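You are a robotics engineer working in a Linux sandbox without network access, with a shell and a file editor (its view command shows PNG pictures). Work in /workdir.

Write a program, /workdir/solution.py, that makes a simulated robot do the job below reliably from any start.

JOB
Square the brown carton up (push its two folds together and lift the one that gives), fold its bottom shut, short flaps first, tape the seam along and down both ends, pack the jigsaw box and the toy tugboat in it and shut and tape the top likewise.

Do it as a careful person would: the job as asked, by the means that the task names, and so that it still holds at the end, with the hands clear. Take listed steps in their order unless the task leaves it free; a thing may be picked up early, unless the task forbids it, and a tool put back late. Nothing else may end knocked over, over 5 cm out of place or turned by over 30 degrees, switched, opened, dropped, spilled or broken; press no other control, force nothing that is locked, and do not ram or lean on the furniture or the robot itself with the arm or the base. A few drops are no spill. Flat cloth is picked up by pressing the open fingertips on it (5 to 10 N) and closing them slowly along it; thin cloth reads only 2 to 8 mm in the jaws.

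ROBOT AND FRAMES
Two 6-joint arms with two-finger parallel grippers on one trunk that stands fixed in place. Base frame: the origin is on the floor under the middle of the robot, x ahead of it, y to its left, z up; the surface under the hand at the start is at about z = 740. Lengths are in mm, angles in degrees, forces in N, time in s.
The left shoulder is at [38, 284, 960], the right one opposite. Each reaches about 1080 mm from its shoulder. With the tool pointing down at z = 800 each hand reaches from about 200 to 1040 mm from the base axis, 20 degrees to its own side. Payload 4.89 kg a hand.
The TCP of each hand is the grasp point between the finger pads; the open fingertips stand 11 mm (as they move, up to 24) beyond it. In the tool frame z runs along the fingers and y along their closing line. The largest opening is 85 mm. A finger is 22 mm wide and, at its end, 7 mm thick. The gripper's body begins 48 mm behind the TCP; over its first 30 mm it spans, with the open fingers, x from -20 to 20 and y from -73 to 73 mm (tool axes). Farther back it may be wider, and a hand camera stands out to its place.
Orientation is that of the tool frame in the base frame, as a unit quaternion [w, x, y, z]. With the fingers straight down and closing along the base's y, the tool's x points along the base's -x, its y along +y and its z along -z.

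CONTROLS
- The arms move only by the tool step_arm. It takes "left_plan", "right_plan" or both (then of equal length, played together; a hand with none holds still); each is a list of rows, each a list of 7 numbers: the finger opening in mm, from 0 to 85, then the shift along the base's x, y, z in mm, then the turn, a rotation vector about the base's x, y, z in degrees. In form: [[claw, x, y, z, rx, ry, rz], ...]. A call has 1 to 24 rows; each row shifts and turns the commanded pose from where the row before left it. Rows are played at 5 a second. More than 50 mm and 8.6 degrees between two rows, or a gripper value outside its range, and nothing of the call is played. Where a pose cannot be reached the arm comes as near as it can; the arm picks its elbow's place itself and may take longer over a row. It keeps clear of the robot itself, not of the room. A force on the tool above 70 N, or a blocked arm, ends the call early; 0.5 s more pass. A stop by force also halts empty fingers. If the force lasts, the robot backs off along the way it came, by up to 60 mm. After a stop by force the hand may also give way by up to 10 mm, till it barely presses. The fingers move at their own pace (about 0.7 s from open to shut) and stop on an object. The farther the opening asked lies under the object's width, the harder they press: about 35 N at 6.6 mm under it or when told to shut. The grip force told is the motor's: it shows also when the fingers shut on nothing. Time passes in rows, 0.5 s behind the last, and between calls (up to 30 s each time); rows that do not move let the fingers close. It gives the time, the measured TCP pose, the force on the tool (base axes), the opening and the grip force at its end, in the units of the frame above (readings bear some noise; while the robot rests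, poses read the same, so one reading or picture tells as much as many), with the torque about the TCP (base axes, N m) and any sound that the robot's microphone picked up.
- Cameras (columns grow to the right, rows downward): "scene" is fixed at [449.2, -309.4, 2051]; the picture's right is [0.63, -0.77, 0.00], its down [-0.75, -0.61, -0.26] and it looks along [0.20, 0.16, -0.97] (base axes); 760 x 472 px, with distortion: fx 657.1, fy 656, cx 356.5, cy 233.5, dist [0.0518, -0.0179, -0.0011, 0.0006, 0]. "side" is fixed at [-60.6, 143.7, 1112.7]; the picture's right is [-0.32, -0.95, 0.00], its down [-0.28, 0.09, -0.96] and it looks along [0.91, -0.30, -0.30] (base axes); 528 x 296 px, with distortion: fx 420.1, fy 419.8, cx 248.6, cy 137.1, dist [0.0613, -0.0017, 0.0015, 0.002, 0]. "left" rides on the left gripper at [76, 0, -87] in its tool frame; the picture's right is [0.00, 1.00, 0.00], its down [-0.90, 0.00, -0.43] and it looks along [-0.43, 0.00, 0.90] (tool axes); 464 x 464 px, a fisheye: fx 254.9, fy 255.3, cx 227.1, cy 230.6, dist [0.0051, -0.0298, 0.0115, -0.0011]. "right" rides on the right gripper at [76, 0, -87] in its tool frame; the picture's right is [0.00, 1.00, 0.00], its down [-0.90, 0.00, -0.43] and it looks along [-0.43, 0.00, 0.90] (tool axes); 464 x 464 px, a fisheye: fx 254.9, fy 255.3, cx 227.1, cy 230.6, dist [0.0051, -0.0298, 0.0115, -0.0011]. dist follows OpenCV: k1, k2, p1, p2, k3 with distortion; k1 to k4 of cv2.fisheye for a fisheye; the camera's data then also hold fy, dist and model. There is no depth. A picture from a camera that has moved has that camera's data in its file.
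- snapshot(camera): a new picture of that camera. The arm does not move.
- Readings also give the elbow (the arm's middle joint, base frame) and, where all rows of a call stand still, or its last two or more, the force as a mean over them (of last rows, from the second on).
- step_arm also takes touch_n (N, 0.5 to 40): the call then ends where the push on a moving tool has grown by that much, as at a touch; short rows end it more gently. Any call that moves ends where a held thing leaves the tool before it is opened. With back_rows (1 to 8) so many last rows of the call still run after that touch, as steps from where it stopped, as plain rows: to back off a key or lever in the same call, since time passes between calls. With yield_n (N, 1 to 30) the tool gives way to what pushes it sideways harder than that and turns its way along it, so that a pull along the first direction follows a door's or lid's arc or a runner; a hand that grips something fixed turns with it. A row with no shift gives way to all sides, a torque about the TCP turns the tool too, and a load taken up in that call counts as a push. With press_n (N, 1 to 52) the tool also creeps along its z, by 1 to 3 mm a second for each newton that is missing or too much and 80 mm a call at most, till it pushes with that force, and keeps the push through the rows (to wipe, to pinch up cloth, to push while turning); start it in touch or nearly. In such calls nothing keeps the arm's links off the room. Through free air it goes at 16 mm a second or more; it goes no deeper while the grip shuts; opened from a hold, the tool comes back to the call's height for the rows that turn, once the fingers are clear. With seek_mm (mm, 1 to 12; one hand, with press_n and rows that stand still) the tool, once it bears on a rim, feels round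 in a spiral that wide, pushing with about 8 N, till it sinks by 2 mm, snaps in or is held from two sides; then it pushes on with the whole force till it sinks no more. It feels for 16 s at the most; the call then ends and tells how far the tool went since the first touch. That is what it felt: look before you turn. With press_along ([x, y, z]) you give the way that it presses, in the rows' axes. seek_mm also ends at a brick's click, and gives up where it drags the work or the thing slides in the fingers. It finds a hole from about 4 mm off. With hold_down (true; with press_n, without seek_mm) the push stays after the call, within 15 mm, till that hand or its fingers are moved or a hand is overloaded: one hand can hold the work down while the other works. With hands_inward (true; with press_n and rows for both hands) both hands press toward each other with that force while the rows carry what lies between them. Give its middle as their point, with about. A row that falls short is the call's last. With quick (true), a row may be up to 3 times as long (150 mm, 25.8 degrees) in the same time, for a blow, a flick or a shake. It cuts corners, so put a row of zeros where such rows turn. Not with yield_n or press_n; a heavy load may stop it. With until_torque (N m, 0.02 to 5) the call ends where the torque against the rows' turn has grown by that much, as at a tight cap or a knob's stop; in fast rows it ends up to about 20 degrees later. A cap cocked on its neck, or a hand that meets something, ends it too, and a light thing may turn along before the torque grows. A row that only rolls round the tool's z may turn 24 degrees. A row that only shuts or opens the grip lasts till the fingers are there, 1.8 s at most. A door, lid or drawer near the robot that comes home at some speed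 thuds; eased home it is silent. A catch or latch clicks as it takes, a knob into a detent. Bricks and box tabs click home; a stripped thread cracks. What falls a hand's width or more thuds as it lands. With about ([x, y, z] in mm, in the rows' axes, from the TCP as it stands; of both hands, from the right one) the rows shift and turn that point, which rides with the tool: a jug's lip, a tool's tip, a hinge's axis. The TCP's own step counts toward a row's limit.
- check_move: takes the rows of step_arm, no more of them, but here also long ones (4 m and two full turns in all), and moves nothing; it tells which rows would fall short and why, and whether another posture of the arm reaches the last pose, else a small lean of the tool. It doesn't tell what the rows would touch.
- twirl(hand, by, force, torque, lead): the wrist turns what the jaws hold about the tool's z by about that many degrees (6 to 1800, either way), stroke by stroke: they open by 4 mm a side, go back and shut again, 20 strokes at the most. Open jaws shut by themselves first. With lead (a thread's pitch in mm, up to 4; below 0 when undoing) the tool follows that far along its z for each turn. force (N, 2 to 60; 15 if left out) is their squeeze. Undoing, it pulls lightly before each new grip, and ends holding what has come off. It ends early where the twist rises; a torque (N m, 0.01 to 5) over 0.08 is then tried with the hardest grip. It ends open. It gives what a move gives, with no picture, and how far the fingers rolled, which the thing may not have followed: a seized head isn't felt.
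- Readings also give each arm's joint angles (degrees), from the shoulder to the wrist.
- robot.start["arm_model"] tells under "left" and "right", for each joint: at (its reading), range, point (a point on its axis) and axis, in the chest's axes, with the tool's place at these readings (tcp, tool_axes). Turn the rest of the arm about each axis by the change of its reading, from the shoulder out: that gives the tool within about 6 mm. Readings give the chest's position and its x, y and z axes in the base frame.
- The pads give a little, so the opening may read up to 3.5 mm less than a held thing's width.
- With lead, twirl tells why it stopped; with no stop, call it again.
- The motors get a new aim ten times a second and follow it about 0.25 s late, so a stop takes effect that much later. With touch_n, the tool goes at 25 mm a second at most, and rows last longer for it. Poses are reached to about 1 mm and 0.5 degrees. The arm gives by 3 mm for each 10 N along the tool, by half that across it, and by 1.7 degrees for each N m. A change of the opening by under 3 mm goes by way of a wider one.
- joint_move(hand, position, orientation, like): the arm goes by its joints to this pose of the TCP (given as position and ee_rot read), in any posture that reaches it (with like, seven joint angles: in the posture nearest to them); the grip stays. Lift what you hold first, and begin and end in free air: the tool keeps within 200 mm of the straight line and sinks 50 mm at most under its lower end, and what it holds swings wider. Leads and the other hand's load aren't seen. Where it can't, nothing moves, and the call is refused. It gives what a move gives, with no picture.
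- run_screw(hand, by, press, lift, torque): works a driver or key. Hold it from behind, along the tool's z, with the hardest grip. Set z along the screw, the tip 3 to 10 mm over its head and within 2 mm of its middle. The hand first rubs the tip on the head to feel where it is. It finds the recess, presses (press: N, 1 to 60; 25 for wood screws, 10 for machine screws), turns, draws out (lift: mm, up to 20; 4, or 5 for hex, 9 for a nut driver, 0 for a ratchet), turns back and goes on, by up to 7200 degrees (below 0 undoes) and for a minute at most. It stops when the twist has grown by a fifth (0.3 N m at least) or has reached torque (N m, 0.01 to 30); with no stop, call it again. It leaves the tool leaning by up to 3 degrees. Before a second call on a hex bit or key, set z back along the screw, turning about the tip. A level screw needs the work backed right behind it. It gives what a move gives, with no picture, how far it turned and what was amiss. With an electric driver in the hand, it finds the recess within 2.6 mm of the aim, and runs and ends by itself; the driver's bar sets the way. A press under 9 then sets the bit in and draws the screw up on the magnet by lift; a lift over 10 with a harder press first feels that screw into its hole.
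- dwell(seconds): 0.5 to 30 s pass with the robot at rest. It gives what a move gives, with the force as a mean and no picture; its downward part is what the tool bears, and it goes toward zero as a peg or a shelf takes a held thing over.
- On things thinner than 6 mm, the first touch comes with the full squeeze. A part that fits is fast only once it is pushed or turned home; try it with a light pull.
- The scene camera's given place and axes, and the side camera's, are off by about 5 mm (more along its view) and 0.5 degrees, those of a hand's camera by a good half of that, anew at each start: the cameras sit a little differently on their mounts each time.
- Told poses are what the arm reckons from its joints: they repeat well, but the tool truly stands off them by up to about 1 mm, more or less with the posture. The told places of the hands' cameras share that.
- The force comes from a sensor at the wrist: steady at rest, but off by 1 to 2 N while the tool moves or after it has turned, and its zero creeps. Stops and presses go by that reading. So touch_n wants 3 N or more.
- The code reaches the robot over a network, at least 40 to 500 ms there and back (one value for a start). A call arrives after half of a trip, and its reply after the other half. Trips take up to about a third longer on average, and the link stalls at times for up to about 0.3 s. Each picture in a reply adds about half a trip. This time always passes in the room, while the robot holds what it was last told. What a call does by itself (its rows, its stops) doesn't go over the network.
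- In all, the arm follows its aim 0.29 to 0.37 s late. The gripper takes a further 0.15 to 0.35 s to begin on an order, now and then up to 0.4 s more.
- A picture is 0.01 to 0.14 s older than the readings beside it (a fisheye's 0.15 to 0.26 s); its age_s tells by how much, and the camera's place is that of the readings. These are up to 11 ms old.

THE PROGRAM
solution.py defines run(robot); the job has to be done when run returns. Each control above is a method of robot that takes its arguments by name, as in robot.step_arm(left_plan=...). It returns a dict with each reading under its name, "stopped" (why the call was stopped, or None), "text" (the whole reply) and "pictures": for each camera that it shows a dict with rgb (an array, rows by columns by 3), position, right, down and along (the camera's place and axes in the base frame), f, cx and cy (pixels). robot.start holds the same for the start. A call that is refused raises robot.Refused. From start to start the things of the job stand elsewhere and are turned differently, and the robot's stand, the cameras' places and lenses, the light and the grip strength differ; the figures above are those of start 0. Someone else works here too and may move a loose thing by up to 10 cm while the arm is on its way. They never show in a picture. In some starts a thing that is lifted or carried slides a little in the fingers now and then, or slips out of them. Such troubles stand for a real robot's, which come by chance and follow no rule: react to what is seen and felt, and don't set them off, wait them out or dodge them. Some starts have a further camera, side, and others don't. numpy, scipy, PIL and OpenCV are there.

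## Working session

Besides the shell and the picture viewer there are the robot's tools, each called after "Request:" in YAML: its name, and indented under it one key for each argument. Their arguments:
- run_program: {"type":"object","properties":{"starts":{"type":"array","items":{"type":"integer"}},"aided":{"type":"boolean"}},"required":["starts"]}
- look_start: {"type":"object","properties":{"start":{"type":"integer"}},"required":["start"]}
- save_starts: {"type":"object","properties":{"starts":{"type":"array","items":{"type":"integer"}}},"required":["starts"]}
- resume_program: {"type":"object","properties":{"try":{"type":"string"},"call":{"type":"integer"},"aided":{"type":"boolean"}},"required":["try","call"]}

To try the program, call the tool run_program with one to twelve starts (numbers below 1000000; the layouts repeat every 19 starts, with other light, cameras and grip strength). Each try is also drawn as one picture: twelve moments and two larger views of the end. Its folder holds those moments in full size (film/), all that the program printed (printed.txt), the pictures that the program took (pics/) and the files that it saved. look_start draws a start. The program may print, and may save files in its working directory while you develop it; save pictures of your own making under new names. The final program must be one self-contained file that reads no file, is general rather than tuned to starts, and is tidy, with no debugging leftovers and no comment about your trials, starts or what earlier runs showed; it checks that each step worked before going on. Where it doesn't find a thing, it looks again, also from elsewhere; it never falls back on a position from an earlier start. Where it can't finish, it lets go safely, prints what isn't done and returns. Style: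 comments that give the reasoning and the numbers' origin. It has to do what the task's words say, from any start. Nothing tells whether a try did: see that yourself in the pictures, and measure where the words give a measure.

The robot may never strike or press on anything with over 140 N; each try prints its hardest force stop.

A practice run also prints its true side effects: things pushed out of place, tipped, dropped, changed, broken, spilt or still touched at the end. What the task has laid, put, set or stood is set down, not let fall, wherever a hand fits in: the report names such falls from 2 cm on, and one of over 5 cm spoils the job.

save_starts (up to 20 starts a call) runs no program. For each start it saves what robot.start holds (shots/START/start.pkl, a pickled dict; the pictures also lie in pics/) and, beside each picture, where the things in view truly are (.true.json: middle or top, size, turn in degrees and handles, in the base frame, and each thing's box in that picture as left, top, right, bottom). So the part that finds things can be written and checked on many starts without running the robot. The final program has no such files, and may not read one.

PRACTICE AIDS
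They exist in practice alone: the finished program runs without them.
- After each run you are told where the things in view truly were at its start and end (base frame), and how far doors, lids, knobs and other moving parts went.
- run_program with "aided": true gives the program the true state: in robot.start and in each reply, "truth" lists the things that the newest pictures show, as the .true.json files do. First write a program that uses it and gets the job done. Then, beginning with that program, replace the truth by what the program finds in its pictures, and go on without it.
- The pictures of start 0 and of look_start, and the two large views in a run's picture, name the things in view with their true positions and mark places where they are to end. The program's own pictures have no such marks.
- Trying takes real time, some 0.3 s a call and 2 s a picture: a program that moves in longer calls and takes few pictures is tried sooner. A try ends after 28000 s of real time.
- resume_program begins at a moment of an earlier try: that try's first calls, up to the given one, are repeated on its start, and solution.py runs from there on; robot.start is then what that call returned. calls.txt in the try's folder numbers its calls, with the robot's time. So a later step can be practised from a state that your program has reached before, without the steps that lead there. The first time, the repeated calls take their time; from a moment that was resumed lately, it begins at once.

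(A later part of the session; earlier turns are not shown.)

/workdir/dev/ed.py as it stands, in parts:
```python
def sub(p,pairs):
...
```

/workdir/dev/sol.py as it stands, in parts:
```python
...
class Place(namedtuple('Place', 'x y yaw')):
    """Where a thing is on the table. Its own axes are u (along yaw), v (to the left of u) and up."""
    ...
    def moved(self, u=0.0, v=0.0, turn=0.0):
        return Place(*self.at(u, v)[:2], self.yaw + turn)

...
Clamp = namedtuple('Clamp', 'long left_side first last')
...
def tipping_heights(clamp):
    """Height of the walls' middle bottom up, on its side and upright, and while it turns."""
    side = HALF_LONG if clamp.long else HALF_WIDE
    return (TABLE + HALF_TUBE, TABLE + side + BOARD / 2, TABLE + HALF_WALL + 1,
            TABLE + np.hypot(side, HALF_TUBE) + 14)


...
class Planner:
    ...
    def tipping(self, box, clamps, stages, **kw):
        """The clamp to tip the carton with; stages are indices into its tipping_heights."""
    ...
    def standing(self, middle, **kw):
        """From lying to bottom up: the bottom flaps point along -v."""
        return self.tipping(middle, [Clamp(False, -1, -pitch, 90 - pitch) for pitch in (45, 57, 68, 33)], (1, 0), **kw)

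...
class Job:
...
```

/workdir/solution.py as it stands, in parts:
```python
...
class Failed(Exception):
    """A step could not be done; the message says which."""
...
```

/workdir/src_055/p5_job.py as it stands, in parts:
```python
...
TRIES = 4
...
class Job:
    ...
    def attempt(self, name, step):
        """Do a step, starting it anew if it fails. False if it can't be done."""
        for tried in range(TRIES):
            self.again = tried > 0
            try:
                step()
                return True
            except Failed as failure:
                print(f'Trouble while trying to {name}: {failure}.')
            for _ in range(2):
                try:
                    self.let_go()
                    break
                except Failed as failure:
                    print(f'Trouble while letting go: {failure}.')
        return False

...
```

View /workdir/pics/a.png

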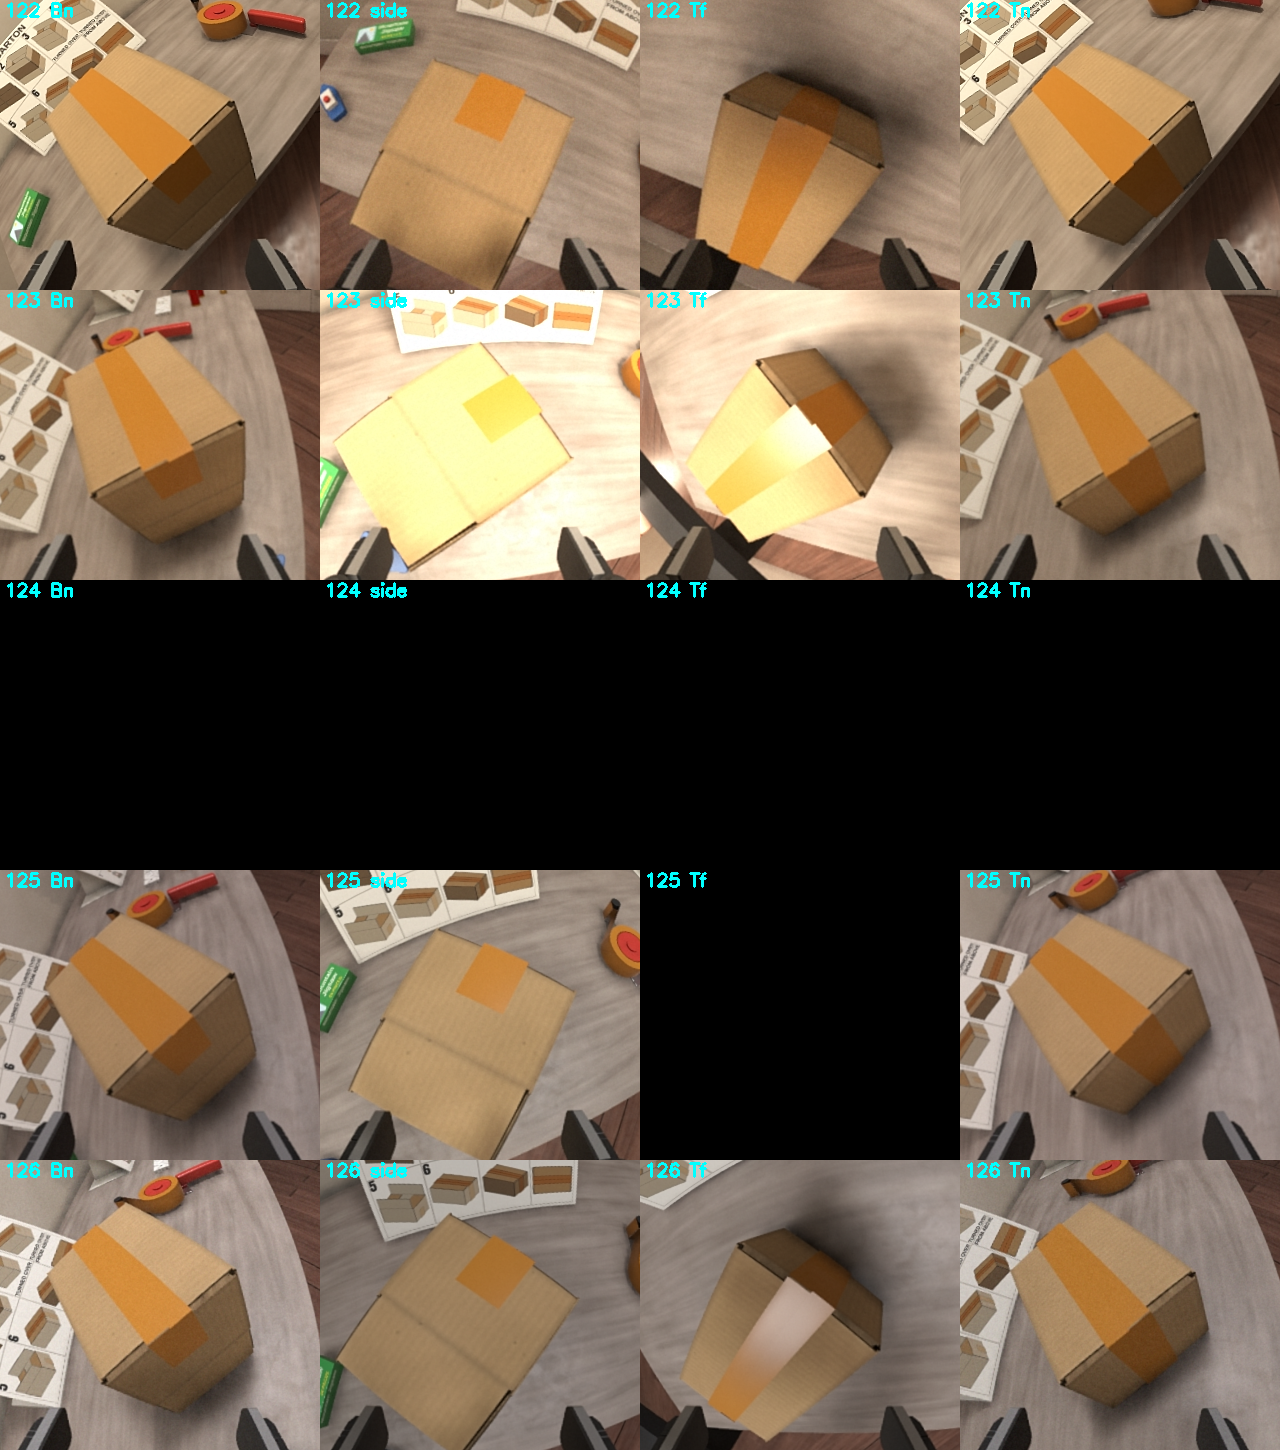

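View /workdir/pics/b.png

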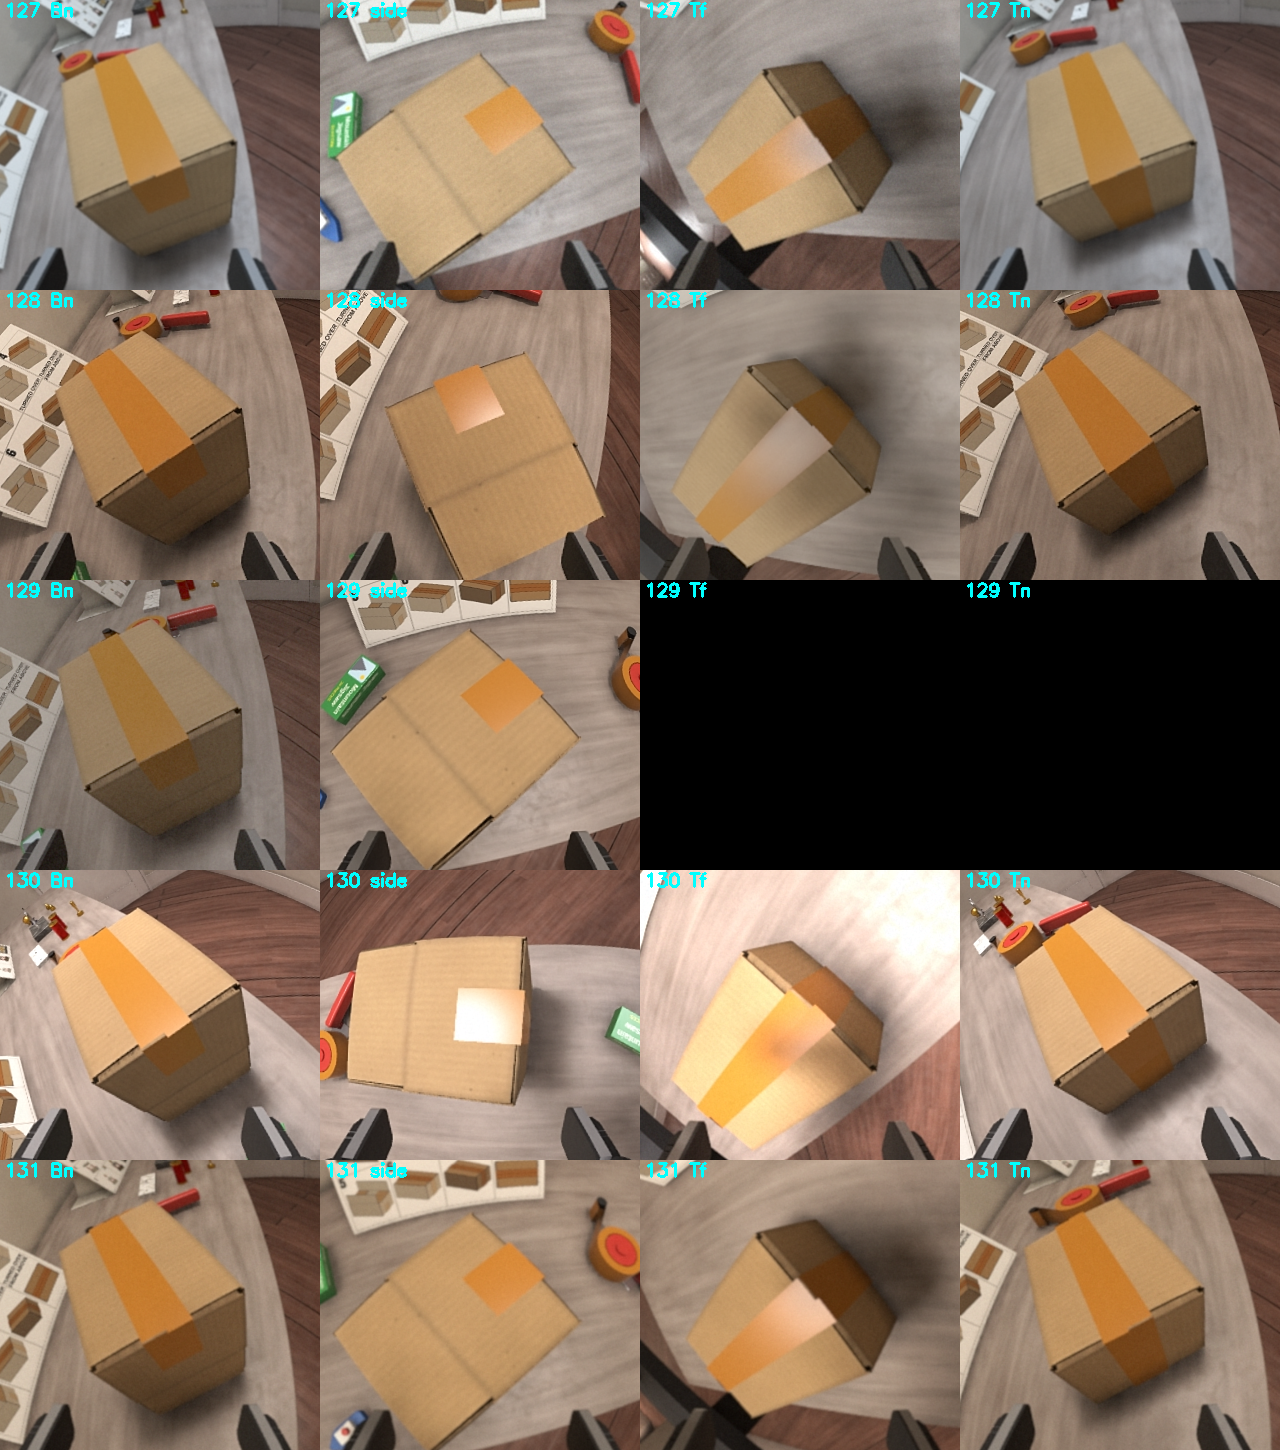

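```bash
cd /workdir; sed -n 396,426p src/p5_job.py; sed -n 405,425p src/p3_poses.py; grep -n "TRIES" solution.py; sed -n 48,85p runs/055_start124/calls.txt | tr '\n' ';'
```

```text
        self.note('carton', target.moved(SHORT_HINGES / 2 * cosd(LANDED)), lying_tube(LANDED))
        self.measured.discard('carton')

    def work_spots(self):
        spots = self.plan.work_spots(self.places['carton'])
        if not spots:
            raise Failed('there is no room on the table to work on the carton')
        return spots

    def plan_standing(self, front):
        """Choose where the carton is to stand, and return where it has to lie before that."""
        best = (0, None, None)
        for margin, spot in self.work_spots()[:4]:
            landing_margin, target = self.plan.landing_for(front, spot)
            if min(margin, landing_margin) > best[0]:
                best = (min(margin, landing_margin), spot, target)
            if best[0] >= min(15, margin):
                break
        if best[1] is None:
            raise Failed('there is no room on the table to lay the opened carton down')
        self.spot = best[1]
        return best[2]

    def stand_up(self):
        """Tip the lying carton onto its top flaps."""
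        tubes = [lying_tube(opening) for opening in range(58, 95, 4)]
        standing = [standing_box(BOTTOM_UP, 0, 0, opening) for opening in (90, 96, 78, 84)]
        middle = self.measure('carton', standing + tubes if self.again else tubes)
        clamp = self.chosen(self.plan.standing(middle), 'stand the carton up')
        bottom_up, lying, _, _ = tipping_heights(clamp)
        self.tip(clamp, lying, bottom_up, tubes, standing)
    def standing(self, middle, **kw):
        """From lying to bottom up: the bottom flaps point along -v."""
        return self.tipping(middle, [Clamp(False, -1, -pitch, 90 - pitch) for pitch in (45, 57, 68, 33)], (1, 0), **kw)

    def turning_over(self, box, **kw):
        clamps = [Clamp(long, side, way * first, way * (first - 90))
                  for first in (45, 60, 72, 86) for way in (-1, 1) for long in (True, False) for side in (1, -1)]
        return self.tipping(box, clamps, (0, 1, 2), **kw)

    def carrying(self, box, spot, **kw):
        def steps(way):
            first, last = pinching(box, 90, *way, 50), pinching(spot, 90, *way, 50)
            return [backed(first, 90), first, shifted(first, UP * 65), shifted(last, UP * 65), last]
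        return self.room.best(product((0, -15, 15, -30, 30), (1, -1)), steps, **kw)

    def footing(self, place, half_u, half_v):
        """How far a footprint is from other things, and the points that take load from the table's edges."""
        grid = cuboid(np.linspace(-half_u, half_u, 7), np.linspace(-half_v, half_v, 7), (15,))
        loaded = 0.77 * np.array([(half_u, 0, 0), (-half_u, 0, 0), (0, half_v, 0), (0, -half_v, 0)])
        return min(self.room.gap(place.points(grid), ignore=('carton',)) - 10,
                   self.room.inside(place.points(loaded)) - 8)
1354:TRIES = 4
2112:        for tried in range(TRIES):
48 174.2 s step_arm;49 175.4 s step_arm;50 177.9 s step_arm;51 179.7 s step_arm;52 183.4 s step_arm;53 187.2 s step_arm;54 190.8 s step_arm;55 193.8 s step_arm;56 195.4 s step_arm;57 208.2 s dwell;58 213.1 s step_arm;59 215.8 s step_arm;60 217.8 s step_arm;61 223.6 s step_arm;62 229.4 s step_arm;63 235.1 s step_arm;64 240.9 s step_arm;65 245.8 s step_arm;66 246.2 s snapshot;67 253.2 s step_arm;68 259.0 s step_arm;69 264.2 s step_arm;70 264.6 s snapshot;71 265.1 s snapshot;72 277.2 s step_arm;73 279.2 s step_arm;74 280.5 s dwell;75 282.7 s step_arm;76 285.0 s step_arm;77 290.9 s step_arm;78 296.6 s step_arm;79 301.2 s step_arm;80 307.1 s step_arm;81 312.9 s step_arm;82 316.5 s step_arm;83 316.8 s snapshot;84 320.1 s step_arm;85 320.4 s snapshot;
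```

View /workdir/runs/055_start124/film.png

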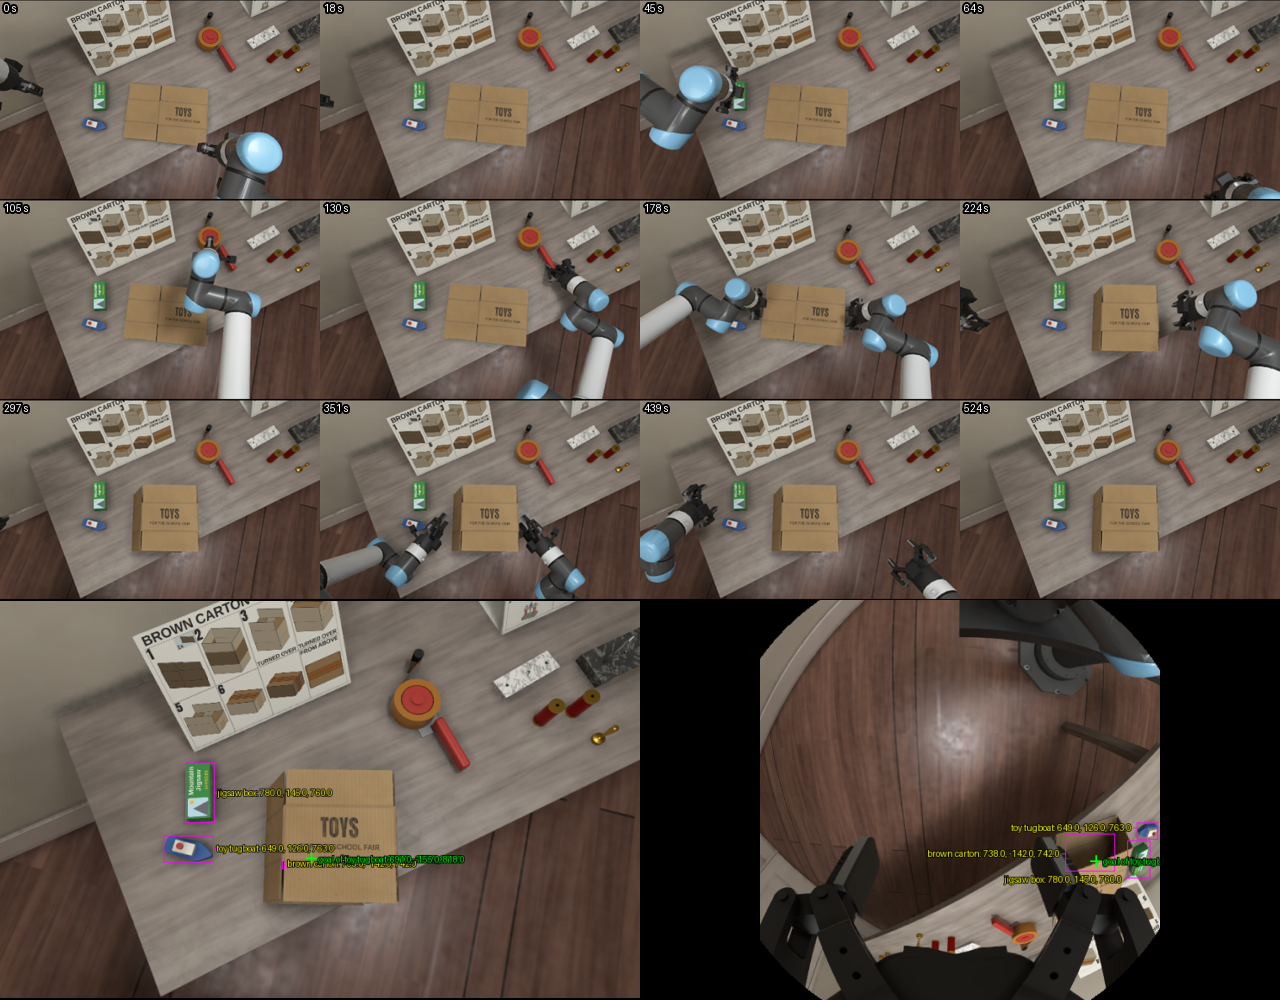

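```bash
cd /workdir/dev; ./build.py >/dev/null; grep -n "def best" -A32 ../src/p1_geom.py | cut -c1-150; grep -n "def clearance\|def margin\|def gap" -A22 ../src/p1_geom.py | cut -c1-150 | head -70; sed -n 612,660p ../src/p5_job.py; cat > t23.py <<'E'
import sol,sys,numpy as np
from sol import *
old=sol.Job.stand_up
def f(self):
    print('mock place',self.places['carton'])
    for m in (self.places['carton'],Place(732,-164,-75),Place(732,-164,-75).moved(8,8),Place(732,-164,-75).moved(-8,-8)):
        o=''
        for pitch in (45,57,68,33):
            c=Clamp(False,-1,-pitch,90-pitch); o+=f' {pitch}:{self.plan.tipping(m,[c],(1,0))[0]:.0f}'
            b,l,_,_=tipping_heights(c)
        print(np.round(m),o,self.plan.standing(m),flush=True)
    import os; os._exit(0)
sol.Job.stand_up=f
sys.argv=['mock.py','10']; exec(open('mock.py').read())
E
timeout 50 python t23.py 2>&1 | tail; cmp ../solution.py ../runs/055_start122/solution.py && echo same
```

```text
296:    def best(self, options, steps_of, enough=25, floor=-1e3, **kw):
297-        """(margin, option) for the first option with enough room, else for the one with the most."""
298-        top = (floor, None)
299-        for option in options:
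300-            margin = self.margin(steps_of(option), floor=top[0], **kw)
301-            if margin > top[0]:
302-                top = (margin, option)
303-            if margin >= enough:
304-                break
305-        return top
249:    def gap(self, points, radii=0.0, ignore=()):
250-        """The least distance from these points (or balls) to any thing."""
251-        least = 1e3
252-        for name, blocks in self.blocks.items():
253-            if name not in ignore:
254-                for centre, axes, half in blocks:
255-                    d = np.maximum(np.abs((points - centre) @ axes) - half, 0)
256-                    least = min(least, (np.sqrt((d * d).sum(1)) - radii).min())
257-        return least
258-
259-    def inside(self, points):
260-        """How far the outermost of these points is inside the table's edges."""
261-        return min([(points @ normal - offset).min() for normal, offset in self.edges], default=1e3)
262-
263:    def clearance(self, arm, ignore=(), at_work=False):
264-        """An arm's distance to the table, the things, its own upper arm and the robot's column.
265-
266-        At work the fingers and their load are meant to come down to the table.
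267-        """
268-        lower = arm[LOWER]
269-        high = arm[LOWER.start:FIRST_FINGER] if at_work else lower
270-        return min((high[:, 2] - high[:, 3]).min() - TABLE,
271-                   self.gap(lower[:, :3], lower[:, 3], ignore),
272-                   apart(arm[OUTER], arm[UPPER]),
273-                   (np.hypot(lower[:, 0], lower[:, 1]) - lower[:, 3]).min() - 45)
274-
275:    def margin(self, steps, ignore=('carton',), loads=None, floor=-1e3):
276-        """The least room, of any kind, along a list of steps ({hand: Aim}); under 0 it can't be done.
277-
278-        Gives up as soon as the result is known to be under floor.
279-        """
280-        least, joints, arms = 1e3, {}, {}
281-        for step in steps:
282-            for hand, aim in step.items():
283-                q = inverse(hand, aim)
284-                if q is None or abs(q[5] - joints.get(hand, q)[5]) > 150:     # the roll can't wrap round
285-                    return -1e3
286-                joints[hand] = q
287-                arms[hand] = balls(hand, q, aim.gap, (loads or {}).get(hand, NO_LOAD))
288-                least = min(least, joint_room(q), self.clearance(arms[hand], ignore, at_work=True))
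289-            if len(arms) == 2:
290-                # The arms' places are known far better than the things', so less room will do here.
291-                least = min(least, 3 * (apart(arms['left'], arms['right']) - 2))
292-            if least < floor:
293-                break
294-        return least
295-
296-    def best(self, options, steps_of, enough=25, floor=-1e3, **kw):
297-        """(margin, option) for the first option with enough room, else for the one with the most."""
        if gaps.sum() > 2:
            raise Failed("tape doesn't show all along the seam")

    # ------------------------------------------------------------ turning over

    def tip_on_side(self):
        """The carton is turned over by two quarter turns, clamped between the hands' fingertips."""
        clamp = self.turning = self.chosen(self.plan.turning_over(self.places['carton']), 'turn the carton over')
        start, side, _, _ = tipping_heights(clamp)
        self.tip(clamp, start, side, [standing_box(BOTTOM_UP)], [on_its_side(clamp)])

    def tip_upright(self):
        _, side, end, _ = tipping_heights(self.turning)
        self.tip(self.turning, side, end, [on_its_side(self.turning)], [standing_box(UPRIGHT, 0, 0)])

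    def tip(self, clamp, start, end, before, after):
        """A quarter turn that takes the walls' middle from height start to end.

        before and after are the shapes that the carton may have then.
        """
        arms, high = self.arms, tipping_heights(clamp)[3]

        def turned():
            self.measure('carton', after + before)
            return any(self.shapes['carton'] is shape for shape in after)

        if self.again and turned():     # after a failure it may have come down on either face
            return
        box = self.approach('carton', lambda box: clamping(box, box.at(z=start + 130), clamp, clamp.first, 35), before)

        def held(z, pitch, extra):
            return clamping(box, box.at(z=z), clamp, pitch, extra)

        self.descend(held(start, clamp.first, 35), 'the carton', 12)
        arms.move(held(start, clamp.first, 9), stride=12)
        wanted = 15 if self.again else 11       # it weighs about 1 N, but its walls may be slanting
        zero, extra = arms.tare(), (1 - wanted) * GIVE
        across = unit(arms.aims['left'].p - arms.aims['right'].p)
        for _ in range(3):
            arms.move(held(start, clamp.first, extra), stride=3, settle=2)
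            force = (arms.force('left') - zero['left'] - arms.force('right') + zero['right']) @ across / 2
            if wanted - 3 < force < wanted + 4:
                break
            extra -= np.clip((wanted - force) * GIVE, -3, 3)
        else:
            raise Failed("the carton isn't between the hands")
        self.clamped = True
        arms.move(held(high, clamp.first, extra), stride=15)
        arms.move(*[held(high, pitch, extra) for pitch in np.linspace(clamp.first, clamp.last, 16)[1:]])
layout 10: 
   drag gun [1174. -300.   44.] [1118. -298.   34.] [1118. -298.   34.]mock place Place(x=np.float64(696.0), y=np.float64(-150.02361332501977), yaw=-90.0)
[ 696. -150.  -90.]  45:27 57:13 68:3 33:14 (np.float64(27.17466582395155), Clamp(long=False, left_side=-1, first=-45, last=45))
[ 732 -164  -75]  45:-1000 57:4 68:17 33:-1000 (np.float64(16.685192946962843), Clamp(long=False, left_side=-1, first=-68, last=22))
[ 742. -170.  -75.]  45:-1000 57:-1000 68:17 33:-1000 (np.float64(16.686889722521983), Clamp(long=False, left_side=-1, first=-68, last=22))
[ 722. -158.  -75.]  45:-1000 57:19 68:17 33:-1000 (np.float64(18.636579256772222), Clamp(long=False, left_side=-1, first=-57, last=33))
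same
```

```bash
cd /workdir/dev; cat > e.py <<'E'
from ed import sub
sub('p5_job.py',[("TRIES = 4\n","TRIES = 7               # a slip or a moved thing costs one try each\n"),
("""        for tried in range(TRIES):
""","""        blocked = 0
        for tried in range(TRIES):
            if blocked > 1:     # something unseen is in an arm's way: don't go on pushing at it
                break
"""),
("""                print(f'Trouble while trying to {name}: {failure}.')
""","""                print(f'Trouble while trying to {name}: {failure}.')
                blocked += 'blocked' in str(failure)
""")])
E
python e.py; ./build.py; ./build.py final; diff ../runs/055_start122/solution.py ../solution.py
cd ..; timeout 20 python - <<'E'
import solution as S
class J(S.Job):
    def __init__(s): pass
    def let_go(s): pass
def t(msgs):
    it=iter(msgs); n=[0]
    def step():
        n[0]+=1; m=next(it,None)
        if m: raise S.Failed(m)
    import io,contextlib
    with contextlib.redirect_stdout(io.StringIO()): r=J().attempt('x',step)
    return r,n[0]
print(t([]),t(['slip']*4),t(['slip']*9),t(['the arm was blocked']),t(['the arm was blocked']*9))
E
cd dev; timeout 60 python mock.py 15 2>&1 | tail -2; rm -rf ../__pycache__
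```

```text
1354c1354
< TRIES = 4
---
> TRIES = 7               # a slip or a moved thing costs one try each
2111a2112
>         blocked = 0
2112a2114,2115
>             if blocked > 1:     # something unseen is in an arm's way: don't go on pushing at it
>                 break
2118a2122
>                 blocked += 'blocked' in str(failure)
(True, 1) (True, 5) (False, 7) (True, 2) (False, 2)
layout 15: The carton is packed and taped.
   sim 1036 s, cpu 25 s (8, 'tape')
```

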